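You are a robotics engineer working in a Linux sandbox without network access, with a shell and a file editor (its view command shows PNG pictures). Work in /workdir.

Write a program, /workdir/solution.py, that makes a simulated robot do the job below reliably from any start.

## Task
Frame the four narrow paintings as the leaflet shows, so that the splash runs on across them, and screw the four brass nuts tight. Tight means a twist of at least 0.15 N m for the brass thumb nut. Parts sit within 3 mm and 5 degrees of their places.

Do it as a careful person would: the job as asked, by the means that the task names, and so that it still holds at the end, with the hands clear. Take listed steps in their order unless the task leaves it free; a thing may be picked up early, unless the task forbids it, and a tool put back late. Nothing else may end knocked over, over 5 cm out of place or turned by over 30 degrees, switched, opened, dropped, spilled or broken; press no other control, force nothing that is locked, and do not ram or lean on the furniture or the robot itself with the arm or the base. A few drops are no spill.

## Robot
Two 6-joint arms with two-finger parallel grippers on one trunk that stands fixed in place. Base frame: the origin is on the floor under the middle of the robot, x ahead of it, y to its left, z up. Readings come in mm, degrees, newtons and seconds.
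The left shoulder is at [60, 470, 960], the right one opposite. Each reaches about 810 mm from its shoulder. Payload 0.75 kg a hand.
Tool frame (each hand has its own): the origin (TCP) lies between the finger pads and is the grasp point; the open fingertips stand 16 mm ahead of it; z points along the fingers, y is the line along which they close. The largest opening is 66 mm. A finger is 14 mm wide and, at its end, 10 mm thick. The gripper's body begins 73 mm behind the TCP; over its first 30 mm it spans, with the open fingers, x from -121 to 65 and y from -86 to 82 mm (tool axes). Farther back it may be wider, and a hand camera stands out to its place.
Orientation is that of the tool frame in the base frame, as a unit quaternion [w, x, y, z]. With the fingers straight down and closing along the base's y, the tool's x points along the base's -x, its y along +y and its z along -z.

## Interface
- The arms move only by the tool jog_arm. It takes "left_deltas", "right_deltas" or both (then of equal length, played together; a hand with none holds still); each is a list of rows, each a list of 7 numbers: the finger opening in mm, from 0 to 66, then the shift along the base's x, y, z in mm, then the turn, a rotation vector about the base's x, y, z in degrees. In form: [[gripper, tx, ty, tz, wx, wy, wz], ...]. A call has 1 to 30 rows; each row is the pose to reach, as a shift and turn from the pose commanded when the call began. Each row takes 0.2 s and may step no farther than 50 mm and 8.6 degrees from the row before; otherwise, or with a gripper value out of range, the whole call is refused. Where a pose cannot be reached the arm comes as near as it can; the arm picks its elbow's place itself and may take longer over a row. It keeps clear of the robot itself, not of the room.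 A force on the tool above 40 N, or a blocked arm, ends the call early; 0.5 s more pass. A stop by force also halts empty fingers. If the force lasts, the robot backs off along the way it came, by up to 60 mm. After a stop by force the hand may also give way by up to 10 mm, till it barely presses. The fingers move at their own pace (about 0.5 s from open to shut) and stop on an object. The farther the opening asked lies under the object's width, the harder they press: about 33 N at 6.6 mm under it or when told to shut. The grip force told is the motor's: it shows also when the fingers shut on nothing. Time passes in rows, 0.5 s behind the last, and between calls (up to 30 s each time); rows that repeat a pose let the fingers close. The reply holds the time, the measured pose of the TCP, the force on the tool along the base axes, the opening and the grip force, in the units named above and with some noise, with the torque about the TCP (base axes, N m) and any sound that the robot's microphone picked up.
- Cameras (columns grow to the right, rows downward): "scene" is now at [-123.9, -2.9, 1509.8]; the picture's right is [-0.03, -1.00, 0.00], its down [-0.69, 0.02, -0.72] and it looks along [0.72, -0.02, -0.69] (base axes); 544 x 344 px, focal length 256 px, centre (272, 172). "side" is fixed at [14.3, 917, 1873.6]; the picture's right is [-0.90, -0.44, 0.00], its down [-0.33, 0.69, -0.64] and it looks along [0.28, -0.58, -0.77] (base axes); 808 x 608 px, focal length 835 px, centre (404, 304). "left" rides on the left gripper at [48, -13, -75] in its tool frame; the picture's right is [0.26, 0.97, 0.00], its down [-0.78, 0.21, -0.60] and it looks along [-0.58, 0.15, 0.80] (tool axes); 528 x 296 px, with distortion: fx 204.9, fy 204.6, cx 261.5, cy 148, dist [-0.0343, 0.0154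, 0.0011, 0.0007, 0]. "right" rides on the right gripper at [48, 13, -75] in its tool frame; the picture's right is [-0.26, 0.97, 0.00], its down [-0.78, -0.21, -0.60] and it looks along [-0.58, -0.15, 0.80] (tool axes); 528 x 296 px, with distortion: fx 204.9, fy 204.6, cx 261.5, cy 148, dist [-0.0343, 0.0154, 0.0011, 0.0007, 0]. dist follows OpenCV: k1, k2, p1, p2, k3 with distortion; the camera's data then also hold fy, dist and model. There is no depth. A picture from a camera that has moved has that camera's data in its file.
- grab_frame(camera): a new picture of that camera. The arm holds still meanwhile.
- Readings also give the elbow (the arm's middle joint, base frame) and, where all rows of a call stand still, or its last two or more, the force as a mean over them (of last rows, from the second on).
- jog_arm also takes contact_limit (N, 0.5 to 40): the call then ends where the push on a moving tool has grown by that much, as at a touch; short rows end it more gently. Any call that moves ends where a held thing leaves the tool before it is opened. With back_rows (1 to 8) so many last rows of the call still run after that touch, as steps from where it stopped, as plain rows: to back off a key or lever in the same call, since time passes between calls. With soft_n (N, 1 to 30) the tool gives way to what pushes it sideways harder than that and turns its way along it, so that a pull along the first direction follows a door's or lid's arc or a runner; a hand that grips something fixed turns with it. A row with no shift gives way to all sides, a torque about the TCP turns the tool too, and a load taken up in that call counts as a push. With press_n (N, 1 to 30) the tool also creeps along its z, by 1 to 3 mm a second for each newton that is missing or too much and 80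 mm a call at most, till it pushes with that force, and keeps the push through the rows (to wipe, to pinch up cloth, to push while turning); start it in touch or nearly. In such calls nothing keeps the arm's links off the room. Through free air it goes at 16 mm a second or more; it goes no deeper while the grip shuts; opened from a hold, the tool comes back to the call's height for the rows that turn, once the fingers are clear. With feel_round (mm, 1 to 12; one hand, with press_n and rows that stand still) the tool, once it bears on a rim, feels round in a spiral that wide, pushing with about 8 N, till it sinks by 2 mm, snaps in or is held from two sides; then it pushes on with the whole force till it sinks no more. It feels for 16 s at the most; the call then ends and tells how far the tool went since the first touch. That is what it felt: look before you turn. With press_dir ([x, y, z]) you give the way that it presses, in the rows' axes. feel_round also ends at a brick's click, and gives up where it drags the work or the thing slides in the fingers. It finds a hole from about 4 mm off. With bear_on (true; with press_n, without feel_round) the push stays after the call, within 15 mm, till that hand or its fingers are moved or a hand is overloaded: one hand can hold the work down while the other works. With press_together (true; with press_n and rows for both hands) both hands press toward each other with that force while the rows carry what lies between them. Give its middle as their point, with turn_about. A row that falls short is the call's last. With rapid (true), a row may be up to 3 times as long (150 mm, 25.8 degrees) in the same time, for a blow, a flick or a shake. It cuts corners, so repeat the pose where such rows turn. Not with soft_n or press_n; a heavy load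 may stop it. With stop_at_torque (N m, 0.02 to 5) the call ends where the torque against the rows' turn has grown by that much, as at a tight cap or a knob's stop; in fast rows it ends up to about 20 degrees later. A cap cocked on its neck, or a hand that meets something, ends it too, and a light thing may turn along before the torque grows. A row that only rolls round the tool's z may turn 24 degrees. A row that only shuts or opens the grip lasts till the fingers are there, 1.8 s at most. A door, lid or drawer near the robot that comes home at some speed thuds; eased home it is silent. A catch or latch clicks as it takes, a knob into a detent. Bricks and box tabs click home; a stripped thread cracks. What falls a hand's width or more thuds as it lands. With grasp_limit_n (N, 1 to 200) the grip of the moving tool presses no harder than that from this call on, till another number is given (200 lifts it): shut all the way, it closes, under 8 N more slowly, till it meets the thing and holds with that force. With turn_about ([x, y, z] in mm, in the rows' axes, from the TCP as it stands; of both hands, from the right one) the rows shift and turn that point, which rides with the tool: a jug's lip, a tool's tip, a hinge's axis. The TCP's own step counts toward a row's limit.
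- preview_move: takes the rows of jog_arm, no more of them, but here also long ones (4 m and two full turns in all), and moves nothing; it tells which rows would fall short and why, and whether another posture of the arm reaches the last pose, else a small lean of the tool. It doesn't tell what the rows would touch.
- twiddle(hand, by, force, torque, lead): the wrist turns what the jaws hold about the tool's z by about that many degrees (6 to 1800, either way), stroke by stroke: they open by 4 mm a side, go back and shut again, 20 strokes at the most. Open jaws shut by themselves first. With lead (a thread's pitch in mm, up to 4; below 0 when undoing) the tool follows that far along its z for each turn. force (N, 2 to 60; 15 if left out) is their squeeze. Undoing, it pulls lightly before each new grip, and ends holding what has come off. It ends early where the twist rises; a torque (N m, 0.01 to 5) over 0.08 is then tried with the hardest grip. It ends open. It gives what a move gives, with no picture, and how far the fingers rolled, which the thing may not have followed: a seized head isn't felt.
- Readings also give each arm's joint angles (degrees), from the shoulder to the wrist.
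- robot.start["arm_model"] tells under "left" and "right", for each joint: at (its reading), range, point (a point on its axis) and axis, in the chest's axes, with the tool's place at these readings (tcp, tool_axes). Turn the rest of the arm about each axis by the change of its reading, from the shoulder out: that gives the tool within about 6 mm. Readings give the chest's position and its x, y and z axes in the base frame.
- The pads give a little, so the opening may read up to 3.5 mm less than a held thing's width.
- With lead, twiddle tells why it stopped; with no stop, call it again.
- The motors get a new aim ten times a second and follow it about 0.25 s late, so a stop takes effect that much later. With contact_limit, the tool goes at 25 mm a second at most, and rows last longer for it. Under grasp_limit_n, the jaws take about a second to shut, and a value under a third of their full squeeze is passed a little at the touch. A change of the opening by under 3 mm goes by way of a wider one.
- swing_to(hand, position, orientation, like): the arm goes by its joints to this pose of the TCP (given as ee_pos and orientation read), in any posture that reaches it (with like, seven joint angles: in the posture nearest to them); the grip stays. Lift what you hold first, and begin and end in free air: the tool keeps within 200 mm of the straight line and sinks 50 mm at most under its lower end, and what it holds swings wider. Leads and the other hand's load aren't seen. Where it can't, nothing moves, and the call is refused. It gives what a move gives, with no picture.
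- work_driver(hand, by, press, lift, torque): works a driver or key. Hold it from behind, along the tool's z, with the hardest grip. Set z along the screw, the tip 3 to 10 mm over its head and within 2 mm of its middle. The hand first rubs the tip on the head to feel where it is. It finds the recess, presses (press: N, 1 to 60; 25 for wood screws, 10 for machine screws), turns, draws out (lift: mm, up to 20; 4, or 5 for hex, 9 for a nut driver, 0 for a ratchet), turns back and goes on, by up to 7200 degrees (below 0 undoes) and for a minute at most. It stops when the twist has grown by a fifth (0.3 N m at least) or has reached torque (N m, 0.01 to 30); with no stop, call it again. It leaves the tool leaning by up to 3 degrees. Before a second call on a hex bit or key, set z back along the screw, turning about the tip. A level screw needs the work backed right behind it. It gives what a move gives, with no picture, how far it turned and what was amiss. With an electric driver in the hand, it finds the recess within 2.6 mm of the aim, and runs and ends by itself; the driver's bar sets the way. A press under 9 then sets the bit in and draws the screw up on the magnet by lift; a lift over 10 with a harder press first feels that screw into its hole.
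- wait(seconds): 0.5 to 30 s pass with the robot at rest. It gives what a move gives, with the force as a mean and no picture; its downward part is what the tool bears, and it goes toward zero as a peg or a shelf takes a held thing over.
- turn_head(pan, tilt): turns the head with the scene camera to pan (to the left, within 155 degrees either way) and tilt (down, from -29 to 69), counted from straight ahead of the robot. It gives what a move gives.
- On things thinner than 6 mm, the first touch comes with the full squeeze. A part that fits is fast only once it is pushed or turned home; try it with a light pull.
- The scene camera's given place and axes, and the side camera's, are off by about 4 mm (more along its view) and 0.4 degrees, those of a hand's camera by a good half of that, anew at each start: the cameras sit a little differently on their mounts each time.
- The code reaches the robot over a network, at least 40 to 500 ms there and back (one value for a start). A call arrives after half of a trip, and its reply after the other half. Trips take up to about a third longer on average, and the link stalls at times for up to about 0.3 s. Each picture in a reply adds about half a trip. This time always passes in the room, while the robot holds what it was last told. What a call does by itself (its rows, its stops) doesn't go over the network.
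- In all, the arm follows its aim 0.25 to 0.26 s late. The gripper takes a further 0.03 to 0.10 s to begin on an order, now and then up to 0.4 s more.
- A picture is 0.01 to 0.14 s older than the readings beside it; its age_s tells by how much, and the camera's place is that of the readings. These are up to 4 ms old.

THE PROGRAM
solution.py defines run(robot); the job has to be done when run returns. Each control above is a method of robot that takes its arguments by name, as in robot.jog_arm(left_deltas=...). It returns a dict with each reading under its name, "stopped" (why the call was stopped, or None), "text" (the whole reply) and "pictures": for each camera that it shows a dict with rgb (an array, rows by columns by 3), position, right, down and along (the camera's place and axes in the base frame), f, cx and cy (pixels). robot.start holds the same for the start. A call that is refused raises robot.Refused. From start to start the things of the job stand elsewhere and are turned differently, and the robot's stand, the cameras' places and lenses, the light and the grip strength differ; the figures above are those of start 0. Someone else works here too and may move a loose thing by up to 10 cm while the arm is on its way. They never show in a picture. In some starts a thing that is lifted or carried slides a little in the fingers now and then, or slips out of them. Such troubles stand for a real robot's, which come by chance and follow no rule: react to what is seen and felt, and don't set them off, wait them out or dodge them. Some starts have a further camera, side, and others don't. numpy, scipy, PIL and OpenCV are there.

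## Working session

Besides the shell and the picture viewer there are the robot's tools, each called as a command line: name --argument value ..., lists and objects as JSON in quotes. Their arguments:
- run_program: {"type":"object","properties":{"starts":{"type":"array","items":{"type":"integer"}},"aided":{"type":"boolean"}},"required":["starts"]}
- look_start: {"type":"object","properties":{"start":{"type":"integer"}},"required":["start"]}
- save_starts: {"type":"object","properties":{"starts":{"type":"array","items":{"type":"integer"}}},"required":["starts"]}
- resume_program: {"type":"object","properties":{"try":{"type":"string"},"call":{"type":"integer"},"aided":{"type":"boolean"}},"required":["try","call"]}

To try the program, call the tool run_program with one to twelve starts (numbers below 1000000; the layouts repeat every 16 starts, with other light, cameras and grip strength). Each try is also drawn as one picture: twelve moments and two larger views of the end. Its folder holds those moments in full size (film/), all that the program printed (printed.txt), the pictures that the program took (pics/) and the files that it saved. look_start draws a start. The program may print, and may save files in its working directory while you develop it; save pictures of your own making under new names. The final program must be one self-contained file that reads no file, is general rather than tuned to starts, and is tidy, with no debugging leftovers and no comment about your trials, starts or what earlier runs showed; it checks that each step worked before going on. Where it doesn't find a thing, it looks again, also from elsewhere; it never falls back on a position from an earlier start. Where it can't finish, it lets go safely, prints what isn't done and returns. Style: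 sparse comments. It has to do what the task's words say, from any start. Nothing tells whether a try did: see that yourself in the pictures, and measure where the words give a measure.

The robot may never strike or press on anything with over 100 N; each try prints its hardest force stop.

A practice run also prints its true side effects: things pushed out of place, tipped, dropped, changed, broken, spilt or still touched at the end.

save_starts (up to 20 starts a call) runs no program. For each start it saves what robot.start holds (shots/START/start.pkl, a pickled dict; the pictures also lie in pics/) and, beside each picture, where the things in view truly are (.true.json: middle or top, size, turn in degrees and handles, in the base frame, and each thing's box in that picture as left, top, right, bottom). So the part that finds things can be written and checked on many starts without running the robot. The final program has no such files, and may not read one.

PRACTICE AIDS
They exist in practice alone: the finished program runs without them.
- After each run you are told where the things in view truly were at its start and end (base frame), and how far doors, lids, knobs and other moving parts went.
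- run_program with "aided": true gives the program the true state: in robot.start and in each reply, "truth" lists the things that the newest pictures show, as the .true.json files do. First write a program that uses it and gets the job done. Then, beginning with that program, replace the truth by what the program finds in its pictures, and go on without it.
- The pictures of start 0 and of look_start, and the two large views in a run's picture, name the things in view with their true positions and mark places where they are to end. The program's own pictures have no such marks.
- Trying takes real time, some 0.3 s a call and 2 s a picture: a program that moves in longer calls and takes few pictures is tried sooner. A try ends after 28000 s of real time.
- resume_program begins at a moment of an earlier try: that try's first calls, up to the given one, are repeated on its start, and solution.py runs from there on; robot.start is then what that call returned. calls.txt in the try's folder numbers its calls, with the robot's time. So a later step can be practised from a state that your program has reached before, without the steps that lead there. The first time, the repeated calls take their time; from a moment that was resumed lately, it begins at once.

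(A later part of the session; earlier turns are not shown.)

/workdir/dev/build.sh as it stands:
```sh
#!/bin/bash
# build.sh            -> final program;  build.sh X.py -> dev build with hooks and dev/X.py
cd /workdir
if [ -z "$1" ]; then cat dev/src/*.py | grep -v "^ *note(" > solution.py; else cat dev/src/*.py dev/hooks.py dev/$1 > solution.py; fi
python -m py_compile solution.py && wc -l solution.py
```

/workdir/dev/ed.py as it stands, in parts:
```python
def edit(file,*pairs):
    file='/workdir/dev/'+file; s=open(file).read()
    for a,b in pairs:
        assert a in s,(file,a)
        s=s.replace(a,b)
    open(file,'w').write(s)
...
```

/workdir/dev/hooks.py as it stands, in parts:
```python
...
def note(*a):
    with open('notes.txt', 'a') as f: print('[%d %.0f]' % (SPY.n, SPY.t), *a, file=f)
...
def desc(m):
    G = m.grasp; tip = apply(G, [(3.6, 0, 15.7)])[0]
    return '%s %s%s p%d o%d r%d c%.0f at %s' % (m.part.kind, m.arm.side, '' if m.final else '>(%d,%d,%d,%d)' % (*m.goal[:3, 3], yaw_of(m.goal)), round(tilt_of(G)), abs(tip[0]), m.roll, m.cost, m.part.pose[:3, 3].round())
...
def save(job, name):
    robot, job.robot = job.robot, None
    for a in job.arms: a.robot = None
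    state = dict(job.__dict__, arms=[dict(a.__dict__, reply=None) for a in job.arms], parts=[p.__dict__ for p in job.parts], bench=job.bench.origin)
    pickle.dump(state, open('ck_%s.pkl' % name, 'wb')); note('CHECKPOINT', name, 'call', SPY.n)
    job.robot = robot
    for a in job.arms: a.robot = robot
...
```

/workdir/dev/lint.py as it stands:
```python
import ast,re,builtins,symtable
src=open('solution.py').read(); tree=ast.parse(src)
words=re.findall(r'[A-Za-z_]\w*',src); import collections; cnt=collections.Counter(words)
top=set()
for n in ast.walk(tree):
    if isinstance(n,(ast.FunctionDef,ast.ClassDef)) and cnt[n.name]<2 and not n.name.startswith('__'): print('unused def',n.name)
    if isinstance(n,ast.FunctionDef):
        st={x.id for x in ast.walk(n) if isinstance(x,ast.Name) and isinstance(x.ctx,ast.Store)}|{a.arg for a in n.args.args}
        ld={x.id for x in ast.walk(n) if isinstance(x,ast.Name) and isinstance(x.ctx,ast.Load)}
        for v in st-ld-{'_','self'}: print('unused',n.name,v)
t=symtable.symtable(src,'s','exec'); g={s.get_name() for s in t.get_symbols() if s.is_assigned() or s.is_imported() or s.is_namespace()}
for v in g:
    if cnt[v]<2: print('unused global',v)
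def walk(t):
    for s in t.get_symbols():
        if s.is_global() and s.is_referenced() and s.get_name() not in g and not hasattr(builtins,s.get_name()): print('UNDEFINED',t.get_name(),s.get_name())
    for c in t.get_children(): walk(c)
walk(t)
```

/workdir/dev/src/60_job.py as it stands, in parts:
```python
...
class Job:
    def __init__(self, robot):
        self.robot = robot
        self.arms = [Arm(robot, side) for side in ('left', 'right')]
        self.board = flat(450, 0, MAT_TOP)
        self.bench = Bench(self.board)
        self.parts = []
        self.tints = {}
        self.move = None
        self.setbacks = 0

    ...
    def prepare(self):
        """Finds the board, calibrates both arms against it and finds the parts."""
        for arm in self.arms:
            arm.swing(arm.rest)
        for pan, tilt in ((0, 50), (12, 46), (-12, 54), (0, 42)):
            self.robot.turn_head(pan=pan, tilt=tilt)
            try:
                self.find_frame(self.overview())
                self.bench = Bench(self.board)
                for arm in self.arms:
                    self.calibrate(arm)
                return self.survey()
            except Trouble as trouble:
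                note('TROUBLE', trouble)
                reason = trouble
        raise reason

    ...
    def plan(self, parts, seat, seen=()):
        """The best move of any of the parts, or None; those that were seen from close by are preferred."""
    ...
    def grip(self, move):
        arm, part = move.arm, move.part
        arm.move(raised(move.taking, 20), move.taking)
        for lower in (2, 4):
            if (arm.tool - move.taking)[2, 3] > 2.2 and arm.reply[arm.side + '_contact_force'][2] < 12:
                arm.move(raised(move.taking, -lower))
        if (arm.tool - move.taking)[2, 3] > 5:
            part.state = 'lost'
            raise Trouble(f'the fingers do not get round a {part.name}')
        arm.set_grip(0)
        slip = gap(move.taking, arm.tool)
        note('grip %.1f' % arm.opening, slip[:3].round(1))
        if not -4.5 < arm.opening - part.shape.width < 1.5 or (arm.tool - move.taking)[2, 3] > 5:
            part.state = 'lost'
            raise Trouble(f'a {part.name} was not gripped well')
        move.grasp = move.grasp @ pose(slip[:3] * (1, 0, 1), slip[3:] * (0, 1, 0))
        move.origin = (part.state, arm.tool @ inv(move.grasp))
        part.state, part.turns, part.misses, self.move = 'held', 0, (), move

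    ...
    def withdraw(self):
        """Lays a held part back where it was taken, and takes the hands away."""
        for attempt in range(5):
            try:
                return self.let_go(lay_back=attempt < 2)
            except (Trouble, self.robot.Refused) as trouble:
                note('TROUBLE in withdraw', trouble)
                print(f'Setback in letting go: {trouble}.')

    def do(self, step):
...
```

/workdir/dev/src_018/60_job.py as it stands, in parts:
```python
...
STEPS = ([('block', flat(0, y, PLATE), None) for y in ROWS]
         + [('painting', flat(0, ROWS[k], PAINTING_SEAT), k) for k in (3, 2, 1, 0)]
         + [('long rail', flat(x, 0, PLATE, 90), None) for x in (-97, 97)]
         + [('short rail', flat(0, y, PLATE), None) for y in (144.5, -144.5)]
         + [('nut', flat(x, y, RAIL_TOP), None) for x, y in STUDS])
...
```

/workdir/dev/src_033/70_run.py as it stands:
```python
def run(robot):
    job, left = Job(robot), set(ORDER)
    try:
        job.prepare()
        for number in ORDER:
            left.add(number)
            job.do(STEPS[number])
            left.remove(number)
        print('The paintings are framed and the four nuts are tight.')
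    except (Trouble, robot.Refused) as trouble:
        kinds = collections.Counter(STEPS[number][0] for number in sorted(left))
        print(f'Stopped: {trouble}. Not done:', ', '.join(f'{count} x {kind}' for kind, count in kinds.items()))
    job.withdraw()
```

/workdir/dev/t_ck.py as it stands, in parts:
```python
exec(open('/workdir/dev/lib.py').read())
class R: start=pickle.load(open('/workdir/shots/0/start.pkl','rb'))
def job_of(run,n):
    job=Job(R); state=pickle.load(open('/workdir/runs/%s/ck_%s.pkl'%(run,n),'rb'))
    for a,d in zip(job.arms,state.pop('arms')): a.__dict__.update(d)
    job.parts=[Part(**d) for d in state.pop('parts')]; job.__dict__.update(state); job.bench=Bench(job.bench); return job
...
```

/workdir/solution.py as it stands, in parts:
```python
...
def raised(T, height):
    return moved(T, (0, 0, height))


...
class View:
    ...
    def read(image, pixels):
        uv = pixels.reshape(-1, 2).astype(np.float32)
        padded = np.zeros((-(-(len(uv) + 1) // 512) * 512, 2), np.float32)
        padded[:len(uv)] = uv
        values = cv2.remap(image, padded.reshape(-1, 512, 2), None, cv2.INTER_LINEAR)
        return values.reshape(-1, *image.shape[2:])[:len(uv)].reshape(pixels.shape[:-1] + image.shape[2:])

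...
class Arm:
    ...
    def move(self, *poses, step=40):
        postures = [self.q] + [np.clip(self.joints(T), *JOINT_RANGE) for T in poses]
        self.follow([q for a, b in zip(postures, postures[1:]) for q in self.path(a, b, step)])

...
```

```bash
cd /workdir; python - <<'E'
exec(open('dev/ed.py').read())
edit('src/60_job.py',("""        arm, part = move.arm, move.part
        arm.move(raised(move.taking, 20), move.taking)
""","""        """Shuts the fingers on the part; after setbacks a shallower grip will do."""
        arm, part = move.arm, move.part
        too_high = lambda: (arm.tool - move.taking)[2, 3] > min(5 + self.setbacks, 7.5)
        arm.move(raised(move.taking, 20), move.taking)
""".replace('"""Shuts','\x00').replace('do."""','\x01') if 0 else '''        """Shuts the fingers on the part; after setbacks a shallower grip will do."""
        arm, part = move.arm, move.part
        too_high = lambda: (arm.tool - move.taking)[2, 3] > min(5 + self.setbacks, 7.5)
        arm.move(raised(move.taking, 20), move.taking)
''')) if 0 else None
E
python - <<'E'
exec(open('/workdir/dev/ed.py').read())
edit('src/60_job.py',('''        arm, part = move.arm, move.part
        arm.move(raised(move.taking, 20), move.taking)
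''','''        """Shuts the fingers on the part; after setbacks a shallower grip will do."""
        arm, part = move.arm, move.part
        too_high = lambda: (arm.tool - move.taking)[2, 3] > min(5 + self.setbacks, 7.5)
        arm.move(raised(move.taking, 20), move.taking)
'''),
("        if (arm.tool - move.taking)[2, 3] > 5:\n","        if too_high():\n"),
("or (arm.tool - move.taking)[2, 3] > 5:","or too_high():"),
("        self.robot = robot\n","        self.robot = robot\n        self.mishaps = (Trouble, robot.Refused, ValueError)\n"),
("except (Trouble, self.robot.Refused) as","except self.mishaps as"),
("""            except Trouble as trouble:
                note('TROUBLE', trouble)
                reason = trouble""","""            except self.mishaps as trouble:
                note('TROUBLE', trouble)
                reason = trouble"""))
edit('src/70_run.py',("def run(robot):","\n\ndef run(robot):"),("except (Trouble, robot.Refused) as","except job.mishaps as"))
edit('hooks.py',("state = dict(job.__dict__, arms=","state = dict({k: v for k, v in job.__dict__.items() if k != 'mishaps'}, arms="))
edit('t_ck.py',("class R: start","class R: Refused=KeyError; start"))
E
cd /workdir; dev/build.sh; python dev/lint.py; sed -n '/    def grip(self, move)/,/def pass_over/p' solution.py; sed -n '/    def do(self, step)/,$p' solution.py; rm -rf dev/src_035; cp -r dev/src dev/src_035; cp solution.py dev/final_035.py
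timeout 100 python - <<'E'
exec(open('dev/t_ck.py').read())
import time
for s,n,k in ((112,16,12),(113,17,13),(117,18,14),(123,19,15),(125,19,15),(126,18,14)):
    job=job_of('031_start%d'%s,n); parts=[p for p in job.parts if p.name=='nut' and p.state=='loose']; t=time.time(); m=job.plan(parts,STEPS[k][1]); print(s,m and desc(m),'%.1f'%(time.time()-t))
E
```

```text
2022 solution.py
unused def run
unused global run
    def grip(self, move):
        """Shuts the fingers on the part; after setbacks a shallower grip will do."""
        arm, part = move.arm, move.part
        too_high = lambda: (arm.tool - move.taking)[2, 3] > min(5 + self.setbacks, 7.5)
        arm.move(raised(move.taking, 20), move.taking)
        for lower in (2, 4):
            if (arm.tool - move.taking)[2, 3] > 2.2 and arm.reply[arm.side + '_contact_force'][2] < 12:
                arm.move(raised(move.taking, -lower))
        if too_high():
            part.state = 'lost'
            raise Trouble(f'the fingers do not get round a {part.name}')
        arm.set_grip(0)
        slip = gap(move.taking, arm.tool)
        if not -4.5 < arm.opening - part.shape.width < 1.5 or too_high():
            part.state = 'lost'
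            raise Trouble(f'a {part.name} was not gripped well')
        move.grasp = move.grasp @ pose(slip[:3] * (1, 0, 1), slip[3:] * (0, 1, 0))
        move.origin = (part.state, arm.tool @ inv(move.grasp))
        part.state, part.turns, part.misses, self.move = 'held', 0, (), move

    def pass_over(self, move):
    def do(self, step):
        trouble, searches = None, 0
        for self.setbacks in range(10):
            try:
                if isinstance(trouble, FrameMoved):
                    self.find_frame(self.overview())
                return self.mount(*step)
            except self.mishaps as error:
                print(f'Setback: {error}.')
                trouble, searches = error, searches + isinstance(error, NotFound)
                self.withdraw()
            if searches == 3:
                break
        raise trouble


def run(robot):
    job, left = Job(robot), set(ORDER)
    try:
        job.prepare()
        for number in ORDER:
            left.add(number)
            job.do(STEPS[number])
            left.remove(number)
        print('The paintings are framed and the four nuts are tight.')
    except job.mishaps as trouble:
        kinds = collections.Counter(STEPS[number][0] for number in sorted(left))
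        print(f'Stopped: {trouble}. Not done:', ', '.join(f'{count} x {kind}' for kind, count in kinds.items()))
    job.withdraw()
112 L p0 o3 r0 c2 1.3
113 L>(359,45,771,-57) p0 o3 r0 c13 11.3
117 L p0 o3 r0 c2 0.8
123 L>(421,329,746,-14) p10 o0 r6 c6 1.2
125 L p20 o0 r0 c7 0.2
126 L p0 o3 r0 c2 0.3
  File "<stdin>", line 4
    ""","""        """Shuts the fingers on the part; after setbacks a shallower grip will do."""
        ^^^^^^^^^^^^^^^^^^^
SyntaxError: invalid syntax. Perhaps you forgot a comma?
```

run_program --starts '[1009,1012,1014,1017,1018,1020,1022,1023,1010,1015,1016,1021]'

```text
start 1009: the program ran to its end; ended at 1701 s after 738 calls; force stops 0; side effects: none; picture: runs/035_start1009/film.png
truly, at the start (base frame, mm): frame backboard middle [403.0, -5.0, 765.0], turned -90.0 degrees; mounting block middle [313.0, -260.0, 753.0], turned -90.0 degrees; narrow painting middle [489.0, 270.0, 754.0], turned 0.0 degrees; mounting block middle [428.0, -320.0, 753.0], turned 2.0 degrees; narrow painting middle [301.0, 248.0, 754.0], turned -12.0 degrees; mounting block middle [459.0, -510.0, 751.0], turned -121.0 degrees; narrow painting middle [630.0, 299.0, 754.0], turned -152.0 degrees; mounting block middle [584.0, -256.0, 753.0], turned 119.0 degrees; narrow painting middle [406.0, 270.0, 754.0], turned 0.0 degrees; long frame rail middle [552.0, -5.0, 758.0], turned -90.0 degrees; short frame rail middle [423.0, -368.0, 758.0], turned 0.0 degrees; long frame rail middle [602.0, -5.0, 758.0], turned -90.0 degrees; short frame rail middle [423.0, -420.0, 758.0], turned 0.0 degrees; brass thumb nut middle [629.0, 415.0, 754.0], turned -162.0 degrees; brass thumb nut middle [420.0, 471.0, 748.0], turned -59.0 degrees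; brass thumb nut middle [369.0, 470.0, 748.0], turned 47.0 degrees
truly, at the end (base frame, mm): frame backboard middle [404.0, -2.0, 765.0], turned -91.0 degrees; mounting block middle [404.0, 96.0, 759.0], turned -1.0 degrees; narrow painting middle [404.0, 95.0, 763.0], turned -91.0 degrees; mounting block middle [404.0, 31.0, 759.0], turned -1.0 degrees; narrow painting middle [404.0, 30.0, 763.0], turned -91.0 degrees; mounting block middle [403.0, -34.0, 759.0], turned -1.0 degrees; narrow painting middle [403.0, -35.0, 763.0], turned -91.0 degrees; mounting block middle [403.0, -99.0, 759.0], turned 179.0 degrees; narrow painting middle [403.0, -99.0, 763.0], turned -91.0 degrees; long frame rail middle [306.0, -1.0, 764.0], turned -91.0 degrees; short frame rail middle [402.0, -146.0, 764.0], turned 179.0 degrees; long frame rail middle [501.0, -3.0, 764.0], turned -90.0 degrees; short frame rail middle [405.0, 143.0, 764.0], turned 179.0 degrees; brass thumb nut middle [305.0, -145.0, 784.0], turned 116.0 degrees; brass thumb nut middle [502.0, 142.0, 784.0], turned -110.0 degrees; brass thumb nut middle [308.0, 144.0, 784.0], turned -16.0 degrees
Setback: a short rail does not go in.
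The paintings are framed and the four nuts are tight.

start 1012: the program ran to its end; ended at 1473 s after 636 calls; force stops 0; side effects: none; picture: runs/035_start1012/film.png
truly, at the start (base frame, mm): frame backboard middle [403.0, -5.0, 765.0], turned -90.0 degrees; mounting block middle [313.0, -260.0, 753.0], turned -90.0 degrees; narrow painting middle [489.0, 270.0, 754.0], turned 0.0 degrees; mounting block middle [356.0, -243.0, 753.0], turned 91.0 degrees; narrow painting middle [323.0, 270.0, 754.0], turned -180.0 degrees; mounting block middle [528.0, -244.0, 753.0], turned 65.0 degrees; narrow painting middle [654.0, 362.0, 753.0], turned 77.0 degrees; mounting block middle [482.0, -529.0, 747.0], turned -160.0 degrees; narrow painting middle [406.0, 270.0, 754.0], turned 0.0 degrees; long frame rail middle [552.0, -5.0, 758.0], turned -90.0 degrees; short frame rail middle [423.0, -368.0, 758.0], turned 0.0 degrees; long frame rail middle [602.0, -5.0, 758.0], turned -90.0 degrees; short frame rail middle [423.0, -420.0, 758.0], turned 0.0 degrees; brass thumb nut middle [566.0, 176.0, 754.0], turned 170.0 degrees; brass thumb nut middle [614.0, 244.0, 754.0], turned 31.0 degrees; brass thumb nut middle [271.0, 426.0, 754.0], turned 42.0 degrees
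truly, at the end (base frame, mm): frame backboard middle [404.0, -4.0, 765.0], turned -92.0 degrees; mounting block middle [400.0, -101.0, 759.0], turned 178.0 degrees; narrow painting middle [408.0, 94.0, 763.0], turned -92.0 degrees; mounting block middle [403.0, -36.0, 759.0], turned -2.0 degrees; narrow painting middle [406.0, 29.0, 763.0], turned -92.0 degrees; mounting block middle [405.0, 29.0, 759.0], turned -2.0 degrees; narrow painting middle [403.0, -36.0, 763.0], turned -93.0 degrees; mounting block middle [408.0, 94.0, 759.0], turned -2.0 degrees; narrow painting middle [400.0, -101.0, 763.0], turned -92.0 degrees; long frame rail middle [307.0, 0.0, 764.0], turned -92.0 degrees; short frame rail middle [399.0, -148.0, 764.0], turned -2.0 degrees; long frame rail middle [501.0, -7.0, 764.0], turned -92.0 degrees; short frame rail middle [409.0, 141.0, 764.0], turned 178.0 degrees; brass thumb nut middle [313.0, 145.0, 784.0], turned 148.0 degrees; brass thumb nut middle [302.0, -144.0, 784.0], turned -15.0 degrees; brass thumb nut middle [496.0, -152.0, 784.0], turned 66.0 degrees
The paintings are framed and the four nuts are tight.

start 1014: the program ran to its end; ended at 2074 s after 889 calls; force stops 0; side effects: fr cap2 on the floor; picture: runs/035_start1014/film.png
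truly, at the start (base frame, mm): frame backboard middle [403.0, -5.0, 765.0], turned -90.0 degrees; mounting block middle [313.0, -260.0, 753.0], turned -90.0 degrees; narrow painting middle [489.0, 270.0, 754.0], turned 0.0 degrees; mounting block middle [381.0, -260.0, 753.0], turned -90.0 degrees; narrow painting middle [323.0, 270.0, 754.0], turned -180.0 degrees; mounting block middle [449.0, -260.0, 753.0], turned -90.0 degrees; narrow painting middle [574.0, 260.0, 754.0], turned 6.0 degrees; mounting block middle [545.0, -246.0, 753.0], turned -170.0 degrees; narrow painting middle [406.0, 270.0, 754.0], turned 0.0 degrees; long frame rail middle [552.0, -5.0, 758.0], turned -90.0 degrees; short frame rail middle [423.0, -368.0, 758.0], turned 0.0 degrees; long frame rail middle [602.0, -5.0, 758.0], turned -90.0 degrees; short frame rail middle [365.0, -464.0, 756.0], turned 172.0 degrees; brass thumb nut middle [426.0, 382.0, 754.0], turned -44.0 degrees; brass thumb nut middle [413.0, 522.0, 748.0], turned 58.0 degrees; brass thumb nut middle [488.0, 452.0, 752.0], turned 81.0 degrees
truly, at the end (base frame, mm): frame backboard middle [400.0, -6.0, 765.0], turned -92.0 degrees; mounting block middle [398.0, -39.0, 759.0], turned 178.0 degrees; narrow painting middle [403.0, 91.0, 763.0], turned -92.0 degrees; mounting block middle [404.0, 91.0, 759.0], turned -2.0 degrees; narrow painting middle [401.0, 26.0, 763.0], turned -92.0 degrees; mounting block middle [396.0, -104.0, 759.0], turned 178.0 degrees; narrow painting middle [398.0, -39.0, 763.0], turned -92.0 degrees; mounting block middle [401.0, 26.0, 759.0], turned 178.0 degrees; narrow painting middle [396.0, -104.0, 763.0], turned -92.0 degrees; long frame rail middle [303.0, -2.0, 764.0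], turned -92.0 degrees; short frame rail middle [406.0, 138.0, 764.0], turned 178.0 degrees; long frame rail middle [496.0, -10.0, 764.0], turned -92.0 degrees; short frame rail middle [394.0, -151.0, 764.0], turned 178.0 degrees; brass thumb nut middle [502.0, 134.0, 784.0], turned -97.0 degrees; brass thumb nut middle [308.0, 142.0, 784.0], turned -13.0 degrees; brass thumb nut middle [610.0, 638.0, 8.0], turned -146.0 degrees
Setback: the left arm stopped in row 8 (left hand): the held thing left the tool.
Setback: the left arm stopped in row 7 (left hand): the held thing left the tool.
Setback: a nut is not where it was.
Setback: a nut is not where it was.
Setback: a nut is not where it was.
Setback: a nut is not where it was.
Setback: a nut is not where it was.
Setback: a nut is not where it was.
Setback: a nut is not where it was.
Setback: a nut is not where it was.
Setback: a nut is not where it was.
Stopped: a nut is not where it was. Not done: 1 x nut

start 1017: the program ran to its end; ended at 1759 s after 737 calls; force stops 0; side effects: none; picture: runs/035_start1017/film.png
truly, at the start (base frame, mm): frame backboard middle [403.0, -5.0, 765.0], turned -90.0 degrees; mounting block middle [313.0, -260.0, 753.0], turned -90.0 degrees; narrow painting middle [489.0, 270.0, 754.0], turned 0.0 degrees; mounting block middle [381.0, -260.0, 753.0], turned -90.0 degrees; narrow painting middle [323.0, 270.0, 754.0], turned -180.0 degrees; mounting block middle [512.0, -247.0, 753.0], turned 170.0 degrees; narrow painting middle [560.0, 367.0, 754.0], turned 4.0 degrees; mounting block middle [571.0, -371.0, 753.0], turned 87.0 degrees; narrow painting middle [406.0, 270.0, 754.0], turned 0.0 degrees; long frame rail middle [552.0, -5.0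, 758.0], turned -90.0 degrees; short frame rail middle [423.0, -368.0, 758.0], turned 0.0 degrees; long frame rail middle [602.0, -5.0, 758.0], turned -90.0 degrees; short frame rail middle [374.0, -466.0, 757.0], turned -163.0 degrees; brass thumb nut middle [345.0, 445.0, 754.0], turned 178.0 degrees; brass thumb nut middle [423.0, 521.0, 748.0], turned -54.0 degrees; brass thumb nut middle [367.0, 394.0, 754.0], turned -45.0 degrees
truly, at the end (base frame, mm): frame backboard middle [399.0, -5.0, 765.0], turned -91.0 degrees; mounting block middle [398.0, -103.0, 759.0], turned 179.0 degrees; narrow painting middle [401.0, 92.0, 763.0], turned -91.0 degrees; mounting block middle [401.0, 92.0, 759.0], turned -1.0 degrees; narrow painting middle [400.0, 27.0, 763.0], turned -91.0 degrees; mounting block middle [400.0, 27.0, 759.0], turned 179.0 degrees; narrow painting middle [398.0, -37.0, 763.0], turned -91.0 degrees; mounting block middle [399.0, -38.0, 759.0], turned -1.0 degrees; narrow painting middle [398.0, -103.0, 763.0], turned -91.0 degrees; long frame rail middle [303.0, -3.0, 764.0], turned -91.0 degrees; short frame rail middle [396.0, -150.0, 764.0], turned -1.0 degrees; long frame rail middle [496.0, -7.0, 764.0], turned -91.0 degrees; short frame rail middle [402.0, 139.0, 764.0], turned -1.0 degrees; brass thumb nut middle [305.0, 141.0, 784.0], turned 131.0 degrees; brass thumb nut middle [493.0, -152.0, 784.0], turned -165.0 degrees; brass thumb nut middle [499.0, 137.0, 784.0], turned -68.0 degrees
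Setback: a painting does not go in.
Setback: the left arm stopped in row 8 (left hand): the held thing left the tool.
The paintings are framed and the four nuts are tight.

start 1018: the program ran to its end; ended at 1526 s after 653 calls; force stops 0; side effects: none; picture: runs/035_start1018/film.png
truly, at the start (base frame, mm): frame backboard middle [403.0, -5.0, 765.0], turned -90.0 degrees; mounting block middle [313.0, -260.0, 753.0], turned -90.0 degrees; narrow painting middle [655.0, 334.0, 752.0], turned -167.0 degrees; mounting block middle [430.0, -246.0, 753.0], turned 98.0 degrees; narrow painting middle [323.0, 270.0, 754.0], turned -180.0 degrees; mounting block middle [612.0, -285.0, 753.0], turned -92.0 degrees; narrow painting middle [572.0, 270.0, 754.0], turned -180.0 degrees; mounting block middle [517.0, -260.0, 753.0], turned -90.0 degrees; narrow painting middle [442.0, 315.0, 754.0], turned -56.0 degrees; long frame rail middle [552.0, -5.0, 758.0], turned -90.0 degrees; short frame rail middle [376.0, -526.0, 752.0], turned 174.0 degrees; long frame rail middle [602.0, -5.0, 758.0], turned -90.0 degrees; short frame rail middle [475.0, -393.0, 758.0], turned 24.0 degrees; brass thumb nut middle [334.0, 528.0, 748.0], turned -80.0 degrees; brass thumb nut middle [362.0, 485.0, 748.0], turned -74.0 degrees; brass thumb nut middle [588.0, 489.0, 748.0], turned -136.0 degrees
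truly, at the end (base frame, mm): frame backboard middle [408.0, -9.0, 765.0], turned -92.0 degrees; mounting block middle [411.0, 88.0, 759.0], turned -2.0 degrees; narrow painting middle [412.0, 88.0, 763.0], turned -92.0 degrees; mounting block middle [407.0, -42.0, 759.0], turned -2.0 degrees; narrow painting middle [409.0, 23.0, 763.0], turned -92.0 degrees; mounting block middle [405.0, -107.0, 759.0], turned 178.0 degrees; narrow painting middle [406.0, -42.0, 763.0], turned -92.0 degrees; mounting block middle [409.0, 23.0, 759.0], turned 178.0 degrees; narrow painting middle [405.0, -107.0, 763.0], turned -92.0 degrees; long frame rail middle [311.0, -6.0, 764.0], turned -92.0 degrees; short frame rail middle [413.0, 135.0, 764.0], turned -2.0 degrees; long frame rail middle [505.0, -13.0, 764.0], turned -92.0 degrees; short frame rail middle [403.0, -154.0, 764.0], turned -2.0 degrees; brass thumb nut middle [316.0, 138.0, 784.0], turned -158.0 degrees; brass thumb nut middle [500.0, -157.0, 784.0], turned -169.0 degrees; brass thumb nut middle [510.0, 132.0, 784.0], turned 174.0 degrees
The paintings are framed and the four nuts are tight.

start 1020: the program ran to its end; ended at 1635 s after 736 calls; force stops 0; side effects: none; picture: runs/035_start1020/film.png
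truly, at the start (base frame, mm): frame backboard middle [403.0, -105.0, 765.0], turned -90.0 degrees; mounting block middle [469.0, -597.0, 747.0], turned 176.0 degrees; narrow painting middle [555.0, 401.0, 748.0], turned -69.0 degrees; mounting block middle [325.0, -373.0, 753.0], turned -19.0 degrees; narrow painting middle [323.0, 170.0, 754.0], turned -180.0 degrees; mounting block middle [449.0, -360.0, 753.0], turned -90.0 degrees; narrow painting middle [533.0, 183.0, 754.0], turned 13.0 degrees; mounting block middle [563.0, -378.0, 753.0], turned 53.0 degrees; narrow painting middle [406.0, 170.0, 754.0], turned 0.0 degrees; long frame rail middle [552.0, -105.0, 758.0], turned -90.0 degrees; short frame rail middle [423.0, -468.0, 758.0], turned 0.0 degrees; long frame rail middle [602.0, -105.0, 758.0], turned -90.0 degrees; short frame rail middle [423.0, -520.0, 758.0], turned 0.0 degrees; brass thumb nut middle [287.0, 319.0, 754.0], turned -18.0 degrees; brass thumb nut middle [360.0, 281.0, 754.0], turned -38.0 degrees; brass thumb nut middle [420.0, 283.0, 754.0], turned 13.0 degrees
truly, at the end (base frame, mm): frame backboard middle [411.0, -72.0, 765.0], turned -83.0 degrees; mounting block middle [399.0, 25.0, 759.0], turned -173.0 degrees; narrow painting middle [399.0, 25.0, 763.0], turned -83.0 degrees; mounting block middle [407.0, -39.0, 759.0], turned 7.0 degrees; narrow painting middle [407.0, -39.0, 763.0], turned -83.0 degrees; mounting block middle [423.0, -168.0, 759.0], turned -173.0 degrees; narrow painting middle [415.0, -104.0, 763.0], turned -83.0 degrees; mounting block middle [415.0, -104.0, 759.0], turned 7.0 degrees; narrow painting middle [423.0, -168.0, 763.0], turned -83.0 degrees; long frame rail middle [315.0, -83.0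, 764.0], turned -83.0 degrees; short frame rail middle [393.0, 72.0, 764.0], turned 7.0 degrees; long frame rail middle [507.0, -60.0, 764.0], turned -83.0 degrees; short frame rail middle [428.0, -215.0, 764.0], turned 7.0 degrees; brass thumb nut middle [525.0, -203.0, 784.0], turned -138.0 degrees; brass thumb nut middle [332.0, -227.0, 784.0], turned -86.0 degrees; brass thumb nut middle [489.0, 84.0, 784.0], turned 2.0 degrees
Setback: the right arm stopped in row 9 (right hand): the held thing left the tool.
Setback: a short rail does not go in.
Setback: a nut does not go onto its stud.
The paintings are framed and the four nuts are tight.

start 1022: the program ran to its end; ended at 1701 s after 749 calls; force stops 0; side effects: none; picture: runs/035_start1022/film.png
truly, at the start (base frame, mm): frame backboard middle [403.0, -5.0, 765.0], turned -90.0 degrees; mounting block middle [313.0, -260.0, 753.0], turned -90.0 degrees; narrow painting middle [489.0, 270.0, 754.0], turned 0.0 degrees; mounting block middle [381.0, -260.0, 753.0], turned -90.0 degrees; narrow painting middle [323.0, 270.0, 754.0], turned -180.0 degrees; mounting block middle [474.0, -282.0, 753.0], turned 11.0 degrees; narrow painting middle [597.0, 340.0, 754.0], turned -154.0 degrees; mounting block middle [498.0, -508.0, 747.0], turned 22.0 degrees; narrow painting middle [406.0, 270.0, 754.0], turned 0.0 degrees; long frame rail middle [552.0, -5.0, 758.0], turned -90.0 degrees; short frame rail middle [423.0, -368.0, 758.0], turned 0.0 degrees; long frame rail middle [602.0, -5.0, 758.0], turned -90.0 degrees; short frame rail middle [423.0, -420.0, 758.0], turned 0.0 degrees; brass thumb nut middle [306.0, 406.0, 754.0], turned -113.0 degrees; brass thumb nut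 middle [330.0, 501.0, 748.0], turned 125.0 degrees; brass thumb nut middle [461.0, 452.0, 752.0], turned -5.0 degrees
truly, at the end (base frame, mm): frame backboard middle [401.0, -7.0, 765.0], turned -92.0 degrees; mounting block middle [401.0, -40.0, 759.0], turned 179.0 degrees; narrow painting middle [404.0, 90.0, 763.0], turned -91.0 degrees; mounting block middle [399.0, -105.0, 759.0], turned 178.0 degrees; narrow painting middle [403.0, 25.0, 763.0], turned -91.0 degrees; mounting block middle [402.0, 25.0, 759.0], turned -1.0 degrees; narrow painting middle [401.0, -40.0, 763.0], turned -91.0 degrees; mounting block middle [404.0, 90.0, 759.0], turned 178.0 degrees; narrow painting middle [399.0, -105.0, 763.0], turned -92.0 degrees; long frame rail middle [304.0, -4.0, 764.0], turned -92.0 degrees; short frame rail middle [397.0, -151.0, 764.0], turned -2.0 degrees; long frame rail middle [499.0, -10.0, 764.0], turned -91.0 degrees; short frame rail middle [405.0, 137.0, 764.0], turned 178.0 degrees; brass thumb nut middle [494.0, -154.0, 784.0], turned -166.0 degrees; brass thumb nut middle [308.0, 140.0, 784.0], turned 65.0 degrees; brass thumb nut middle [300.0, -149.0, 784.0], turned 27.0 degrees
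Setback: the right arm stopped in row 7 (right hand): the held thing left the tool.
Setback: the left arm stopped in row 9 (left hand): the held thing left the tool.
Setback: the left arm stopped in row 8 (left hand): the held thing left the tool.
Setback: a nut is not where it was.
Setback: the left arm stopped in row 8 (left hand): the held thing left the tool.
Setback: the left arm stopped in row 7 (left hand): the held thing left the tool.
The paintings are framed and the four nuts are tight.

start 1023: the program ran to its end; ended at 718 s after 318 calls; force stops 0; side effects: none; picture: runs/035_start1023/film.png
truly, at the start (base frame, mm): frame backboard middle [403.0, 45.0, 765.0], turned -90.0 degrees; mounting block middle [313.0, -210.0, 753.0], turned -90.0 degrees; narrow painting middle [688.0, 364.0, 748.0], turned 7.0 degrees; mounting block middle [381.0, -210.0, 753.0], turned -90.0 degrees; narrow painting middle [323.0, 320.0, 754.0], turned -180.0 degrees; mounting block middle [582.0, -198.0, 753.0], turned -105.0 degrees; narrow painting middle [529.0, 312.0, 754.0], turned 71.0 degrees; mounting block middle [517.0, -210.0, 753.0], turned -90.0 degrees; narrow painting middle [406.0, 320.0, 754.0], turned 0.0 degrees; long frame rail middle [552.0, 45.0, 758.0], turned -90.0 degrees; short frame rail middle [423.0, -318.0, 758.0], turned 0.0 degrees; long frame rail middle [602.0, 45.0, 758.0], turned -90.0 degrees; short frame rail middle [453.0, -386.0, 758.0], turned 1.0 degrees; brass thumb nut middle [394.0, 568.0, 748.0], turned -158.0 degrees; brass thumb nut middle [442.0, 545.0, 748.0], turned -143.0 degrees; brass thumb nut middle [342.0, 537.0, 748.0], turned 172.0 degrees
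truly, at the end (base frame, mm): frame backboard middle [400.0, 44.0, 765.0], turned -90.0 degrees; mounting block middle [400.0, 11.0, 759.0], turned 180.0 degrees; narrow painting middle [717.0, 365.0, 748.0], turned 6.0 degrees; mounting block middle [400.0, 142.0, 759.0], turned 0.0 degrees; narrow painting middle [400.0, 77.0, 763.0], turned -90.0 degrees; mounting block middle [400.0, 77.0, 759.0], turned 180.0 degrees; narrow painting middle [400.0, 11.0, 763.0], turned -90.0 degrees; mounting block middle [400.0, -54.0, 759.0], turned 180.0 degrees; narrow painting middle [400.0, -54.0, 763.0], turned -90.0 degrees; long frame rail middle [552.0, 45.0, 758.0], turned -90.0 degrees; short frame rail middle [423.0, -318.0, 758.0], turned 0.0 degrees; long frame rail middle [602.0, 45.0, 758.0], turned -90.0 degrees; short frame rail middle [453.0, -386.0, 758.0], turned 1.0 degrees; brass thumb nut middle [394.0, 568.0, 748.0], turned -158.0 degrees; brass thumb nut middle [442.0, 545.0, 748.0], turned -143.0 degrees; brass thumb nut middle [342.0, 537.0, 748.0], turned 172.0 degrees
Setback: the left arm stopped in row 8 (left hand): the held thing left the tool.
Setback: a painting was not gripped well.
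Setback: no painting can be reached.
Setback: no painting can be reached.
Setback: no painting can be reached.
Setback: no painting can be reached.
Setback: no painting can be reached.
Setback: no painting can be reached.
Setback: no painting can be reached.
Setback: no painting can be reached.
Setback: no painting can be reached.
Stopped: no painting can be reached. Not done: 1 x painting, 2 x long rail, 2 x short rail, 4 x nut

start 1010: the program ran to its end; ended at 1474 s after 705 calls; force stops 0; side effects: none; picture: runs/035_start1010/film.png
truly, at the start (base frame, mm): frame backboard middle [403.0, -5.0, 765.0], turned -90.0 degrees; mounting block middle [348.0, -528.0, 747.0], turned -135.0 degrees; narrow painting middle [595.0, 405.0, 754.0], turned -86.0 degrees; mounting block middle [322.0, -255.0, 753.0], turned -49.0 degrees; narrow painting middle [299.0, 280.0, 754.0], turned -171.0 degrees; mounting block middle [490.0, -237.0, 753.0], turned -117.0 degrees; narrow painting middle [641.0, 317.0, 753.0], turned -90.0 degrees; mounting block middle [618.0, -277.0, 753.0], turned 163.0 degrees; narrow painting middle [393.0, 244.0, 754.0], turned -171.0 degrees; long frame rail middle [552.0, -5.0, 758.0], turned -90.0 degrees; short frame rail middle [423.0, -368.0, 758.0], turned 0.0 degrees; long frame rail middle [602.0, -5.0, 758.0], turned -90.0 degrees; short frame rail middle [423.0, -420.0, 758.0], turned 0.0 degrees; brass thumb nut middle [365.0, 507.0, 748.0], turned 110.0 degrees; brass thumb nut middle [561.0, 253.0, 754.0], turned 95.0 degrees; brass thumb nut middle [379.0, 454.0, 751.0], turned -13.0 degrees
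truly, at the end (base frame, mm): frame backboard middle [401.0, -1.0, 765.0], turned -91.0 degrees; mounting block middle [402.0, 96.0, 759.0], turned -1.0 degrees; narrow painting middle [402.0, 96.0, 763.0], turned -91.0 degrees; mounting block middle [400.0, -99.0, 759.0], turned 179.0 degrees; narrow painting middle [401.0, 31.0, 763.0], turned -91.0 degrees; mounting block middle [401.0, -34.0, 759.0], turned 179.0 degrees; narrow painting middle [401.0, -34.0, 763.0], turned -91.0 degrees; mounting block middle [401.0, 31.0, 759.0], turned 179.0 degrees; narrow painting middle [400.0, -99.0, 763.0], turned -90.0 degrees; long frame rail middle [304.0, 0.0, 764.0], turned -91.0 degrees; short frame rail middle [399.0, -146.0, 764.0], turned -1.0 degrees; long frame rail middle [498.0, -3.0, 764.0], turned -91.0 degrees; short frame rail middle [402.0, 144.0, 764.0], turned 179.0 degrees; brass thumb nut middle [499.0, 142.0, 784.0], turned 61.0 degrees; brass thumb nut middle [496.0, -147.0, 784.0], turned 39.0 degrees; brass thumb nut middle [305.0, 144.0, 784.0], turned -16.0 degrees
Setback: the left arm stopped in row 9 (left hand): the held thing left the tool.
Setback: a nut is not where it was.
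The paintings are framed and the four nuts are tight.

start 1015: the program ran to its end; ended at 1957 s after 707 calls; force stops 0; side effects: none; picture: runs/035_start1015/film.png
truly, at the start (base frame, mm): frame backboard middle [403.0, -55.0, 765.0], turned -90.0 degrees; mounting block middle [313.0, -310.0, 753.0], turned -90.0 degrees; narrow painting middle [489.0, 220.0, 754.0], turned 0.0 degrees; mounting block middle [411.0, -318.0, 753.0], turned -48.0 degrees; narrow painting middle [323.0, 220.0, 754.0], turned -180.0 degrees; mounting block middle [392.0, -582.0, 747.0], turned -32.0 degrees; narrow painting middle [484.0, 462.0, 748.0], turned 121.0 degrees; mounting block middle [599.0, -342.0, 753.0], turned 59.0 degrees; narrow painting middle [406.0, 220.0, 754.0], turned 0.0 degrees; long frame rail middle [543.0, 111.0, 758.0], turned 88.0 degrees; short frame rail middle [423.0, -418.0, 758.0], turned 0.0 degrees; long frame rail middle [602.0, -55.0, 758.0], turned -90.0 degrees; short frame rail middle [423.0, -470.0, 758.0], turned 0.0 degrees; brass thumb nut middle [739.0, 263.0, 748.0], turned -7.0 degrees; brass thumb nut middle [592.0, 136.0, 754.0], turned 116.0 degrees; brass thumb nut middle [508.0, 362.0, 754.0], turned 165.0 degrees
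truly, at the end (base frame, mm): frame backboard middle [402.0, -37.0, 765.0], turned -90.0 degrees; mounting block middle [403.0, -134.0, 759.0], turned -180.0 degrees; narrow painting middle [401.0, 61.0, 763.0], turned -89.0 degrees; mounting block middle [403.0, -69.0, 759.0], turned 0.0 degrees; narrow painting middle [402.0, -5.0, 763.0], turned -90.0 degrees; mounting block middle [402.0, -4.0, 759.0], turned 0.0 degrees; narrow painting middle [403.0, -69.0, 763.0], turned -90.0 degrees; mounting block middle [401.0, 61.0, 759.0], turned 0.0 degrees; narrow painting middle [403.0, -134.0, 763.0], turned -90.0 degrees; long frame rail middle [305.0, -37.0, 764.0], turned 90.0 degrees; short frame rail middle [403.0, -181.0, 764.0], turned 0.0 degrees; long frame rail middle [499.0, -36.0, 764.0], turned -90.0 degrees; short frame rail middle [401.0, 108.0, 764.0], turned -180.0 degrees; brass thumb nut middle [498.0, 108.0, 784.0], turned 8.0 degrees; brass thumb nut middle [306.0, -182.0, 784.0], turned 70.0 degrees; brass thumb nut middle [500.0, -181.0, 784.0], turned 105.0 degrees
Setback: a nut is not where it was.
Setback: the right arm stopped in row 8 (right hand): the held thing left the tool.
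The paintings are framed and the four nuts are tight.

start 1016: the program ran to its end; ended at 1514 s after 709 calls; force stops 0; side effects: none; picture: runs/035_start1016/film.png
truly, at the start (base frame, mm): frame backboard middle [403.0, -105.0, 765.0], turned -90.0 degrees; mounting block middle [313.0, -360.0, 753.0], turned -90.0 degrees; narrow painting middle [475.0, 376.0, 752.0], turned -11.0 degrees; mounting block middle [381.0, -382.0, 753.0], turned -73.0 degrees; narrow painting middle [323.0, 170.0, 754.0], turned -180.0 degrees; mounting block middle [449.0, -360.0, 753.0], turned -90.0 degrees; narrow painting middle [624.0, 214.0, 754.0], turned -17.0 degrees; mounting block middle [426.0, -635.0, 747.0], turned 150.0 degrees; narrow painting middle [441.0, 203.0, 754.0], turned -12.0 degrees; long frame rail middle [552.0, -105.0, 758.0], turned -90.0 degrees; short frame rail middle [581.0, -372.0, 758.0], turned 18.0 degrees; long frame rail middle [602.0, -105.0, 758.0], turned -90.0 degrees; short frame rail middle [423.0, -520.0, 758.0], turned 0.0 degrees; brass thumb nut middle [567.0, 96.0, 754.0], turned 178.0 degrees; brass thumb nut middle [346.0, 401.0, 748.0], turned 67.0 degrees; brass thumb nut middle [302.0, 389.0, 748.0], turned -53.0 degrees
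truly, at the end (base frame, mm): frame backboard middle [402.0, -62.0, 765.0], turned -84.0 degrees; mounting block middle [399.0, -30.0, 759.0], turned -174.0 degrees; narrow painting middle [392.0, 34.0, 763.0], turned -84.0 degrees; mounting block middle [405.0, -95.0, 759.0], turned 6.0 degrees; narrow painting middle [399.0, -30.0, 763.0], turned -84.0 degrees; mounting block middle [412.0, -160.0, 759.0], turned 6.0 degrees; narrow painting middle [405.0, -95.0, 763.0], turned -84.0 degrees; mounting block middle [393.0, 34.0, 759.0], turned -174.0 degrees; narrow painting middle [412.0, -160.0, 763.0], turned -85.0 degrees; long frame rail middle [305.0, -72.0, 764.0], turned -84.0 degrees; short frame rail middle [416.0, -206.0, 764.0], turned 6.0 degrees; long frame rail middle [499.0, -53.0, 764.0], turned -84.0 degrees; short frame rail middle [389.0, 81.0, 764.0], turned 5.0 degrees; brass thumb nut middle [320.0, -216.0, 784.0], turned 120.0 degrees; brass thumb nut middle [485.0, 91.0, 784.0], turned 38.0 degrees; brass thumb nut middle [513.0, -197.0, 784.0], turned -122.0 degrees
Setback: a short rail does not go in.
Setback: the right arm stopped in row 8 (right hand): the held thing left the tool.
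The paintings are framed and the four nuts are tight.

start 1021: the program ran to its end; ended at 1489 s after 679 calls; force stops 0; side effects: none; picture: runs/035_start1021/film.png
truly, at the start (base frame, mm): frame backboard middle [453.0, 45.0, 765.0], turned -90.0 degrees; mounting block middle [388.0, -180.0, 753.0], turned -36.0 degrees; narrow painting middle [539.0, 320.0, 754.0], turned 0.0 degrees; mounting block middle [647.0, -201.0, 753.0], turned -110.0 degrees; narrow painting middle [576.0, 531.0, 752.0], turned 5.0 degrees; mounting block middle [499.0, -210.0, 753.0], turned -90.0 degrees; narrow painting middle [661.0, 342.0, 754.0], turned 128.0 degrees; mounting block middle [567.0, -210.0, 753.0], turned -90.0 degrees; narrow painting middle [456.0, 320.0, 754.0], turned 0.0 degrees; long frame rail middle [602.0, 45.0, 758.0], turned -90.0 degrees; short frame rail middle [473.0, -318.0, 758.0], turned 0.0 degrees; long frame rail middle [652.0, 45.0, 758.0], turned -90.0 degrees; short frame rail middle [414.0, -449.0, 756.0], turned 64.0 degrees; brass thumb nut middle [666.0, 447.0, 754.0], turned -106.0 degrees; brass thumb nut middle [475.0, 482.0, 754.0], turned 122.0 degrees; brass thumb nut middle [382.0, 365.0, 754.0], turned -64.0 degrees
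truly, at the end (base frame, mm): frame backboard middle [464.0, -4.0, 765.0], turned -98.0 degrees; mounting block middle [469.0, 28.0, 759.0], turned 172.0 degrees; narrow painting middle [478.0, 93.0, 763.0], turned -98.0 degrees; mounting block middle [450.0, -100.0, 759.0], turned 172.0 degrees; narrow painting middle [469.0, 28.0, 763.0], turned -98.0 degrees; mounting block middle [478.0, 93.0, 759.0], turned -8.0 degrees; narrow painting middle [460.0, -36.0, 763.0], turned -98.0 degrees; mounting block middle [459.0, -36.0, 759.0], turned 172.0 degrees; narrow painting middle [451.0, -100.0, 763.0], turned -98.0 degrees; long frame rail middle [368.0, 10.0, 764.0], turned -98.0 degrees; short frame rail middle [444.0, -147.0, 764.0], turned -8.0 degrees; long frame rail middle [560.0, -18.0, 764.0], turned -98.0 degrees; short frame rail middle [484.0, 139.0, 764.0], turned 172.0 degrees; brass thumb nut middle [347.0, -133.0, 784.0], turned -178.0 degrees; brass thumb nut middle [580.0, 125.0, 784.0], turned 78.0 degrees; brass thumb nut middle [540.0, -161.0, 784.0], turned -123.0 degrees
The paintings are framed and the four nuts are tight.
```

```bash
cd /workdir; dev/keep.sh 035; ls; ls dev; wc -l solution.py dev/src/*; cat dev/keep.sh; ls tries 2>/dev/null | tail -30
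```

```text
__pycache__
data
dev
pics
runs
shots
solution.py
start0
art.pkl
base.py
build.sh
cam.py
ck.sh
cks.py
colors.py
crop2.py
crops.py
ed.py
final_035.py
fiterr.py
fitfinger.py
fitfric.py
hooks.py
jbase.py
keep.sh
kin.py
lg.py
lib.py
lint.py
mont.py
moves.py
n.sh
p_a.py
p_b.py
p_data.py
p_f.py
p_h.py
p_k.py
p_n.py
p_s.py
p_t.py
p_u.py
p_v.py
pnp0.py
pnp3.pkl
s.sh
show.py
showg.py
showj.py
showw.py
src
src_016
src_017
src_018
src_021
src_023
src_027
src_031
src_033
src_035
t_board.py
t_brass.py
t_ck.py
t_col.py
t_det.py
t_det2.py
t_droop.py
t_edge.py
t_exp.py
t_fr.py
t_frame.py
t_gold.py
t_hang.py
t_held.py
t_held2.py
t_held3.py
t_held4.py
t_held5.py
t_ins.py
t_loc.py
t_local.py
t_nut.py
t_one.py
t_pass.py
t_pass2.py
t_pass3.py
t_plan.py
t_put.py
t_rel.py
t_roll.py
t_seat.py
t_survey.py
t_sv.py
t_sv2.py
t_sv3.py
t_tip.py
t_x.py
t_z.py
tr.py
track0.py
w.sh
wbase.py
zoom.py
  2022 solution.py
   107 dev/src/00_geometry.py
   168 dev/src/10_shapes.py
   283 dev/src/20_vision.py
    58 dev/src/25_splash.py
   210 dev/src/30_arm.py
    74 dev/src/40_calibrate.py
   125 dev/src/45_bench.py
   248 dev/src/50_plan.py
   753 dev/src/60_job.py
    15 dev/src/70_run.py
  4063 total
#!/bin/bash
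for d in /workdir/runs/$1_start*; do cp -rl $d/pics /workdir/data/$(basename $d); done
```

```bash
cd /workdir; ls runs | tail -15; cat runs/035_start1014/printed.txt; cat runs/035_start1023/printed.txt; ls runs/035_start1014 runs/035_start1014/film; wc -l runs/035_start10{14,23}/calls.txt
```

```text
033_start141
034_start120
034_start130
035_start1009
035_start1010
035_start1012
035_start1014
035_start1015
035_start1016
035_start1017
035_start1018
035_start1020
035_start1021
035_start1022
035_start1023
Setback: the left arm stopped in row 8 (left hand): the held thing left the tool.
Setback: the left arm stopped in row 7 (left hand): the held thing left the tool.
Setback: a nut is not where it was.
Setback: a nut is not where it was.
Setback: a nut is not where it was.
Setback: a nut is not where it was.
Setback: a nut is not where it was.
Setback: a nut is not where it was.
Setback: a nut is not where it was.
Setback: a nut is not where it was.
Setback: a nut is not where it was.
Stopped: a nut is not where it was. Not done: 1 x nut
Setback: the left arm stopped in row 8 (left hand): the held thing left the tool.
Setback: a painting was not gripped well.
Setback: no painting can be reached.
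Setback: no painting can be reached.
Setback: no painting can be reached.
Setback: no painting can be reached.
Setback: no painting can be reached.
Setback: no painting can be reached.
Setback: no painting can be reached.
Setback: no painting can be reached.
Setback: no painting can be reached.
Stopped: no painting can be reached. Not done: 1 x painting, 2 x long rail, 2 x short rail, 4 x nut
runs/035_start1014:
calls.txt
film
film.png
pics
printed.txt
solution.py

runs/035_start1014/film:
00_0s.png
01_49s.png
02_122s.png
03_203s.png
04_344s.png
05_534s.png
06_823s.png
07_1034s.png
08_1276s.png
09_1496s.png
10_1773s.png
11_2074s.png
  889 runs/035_start1014/calls.txt
  318 runs/035_start1023/calls.txt
 1207 total
```

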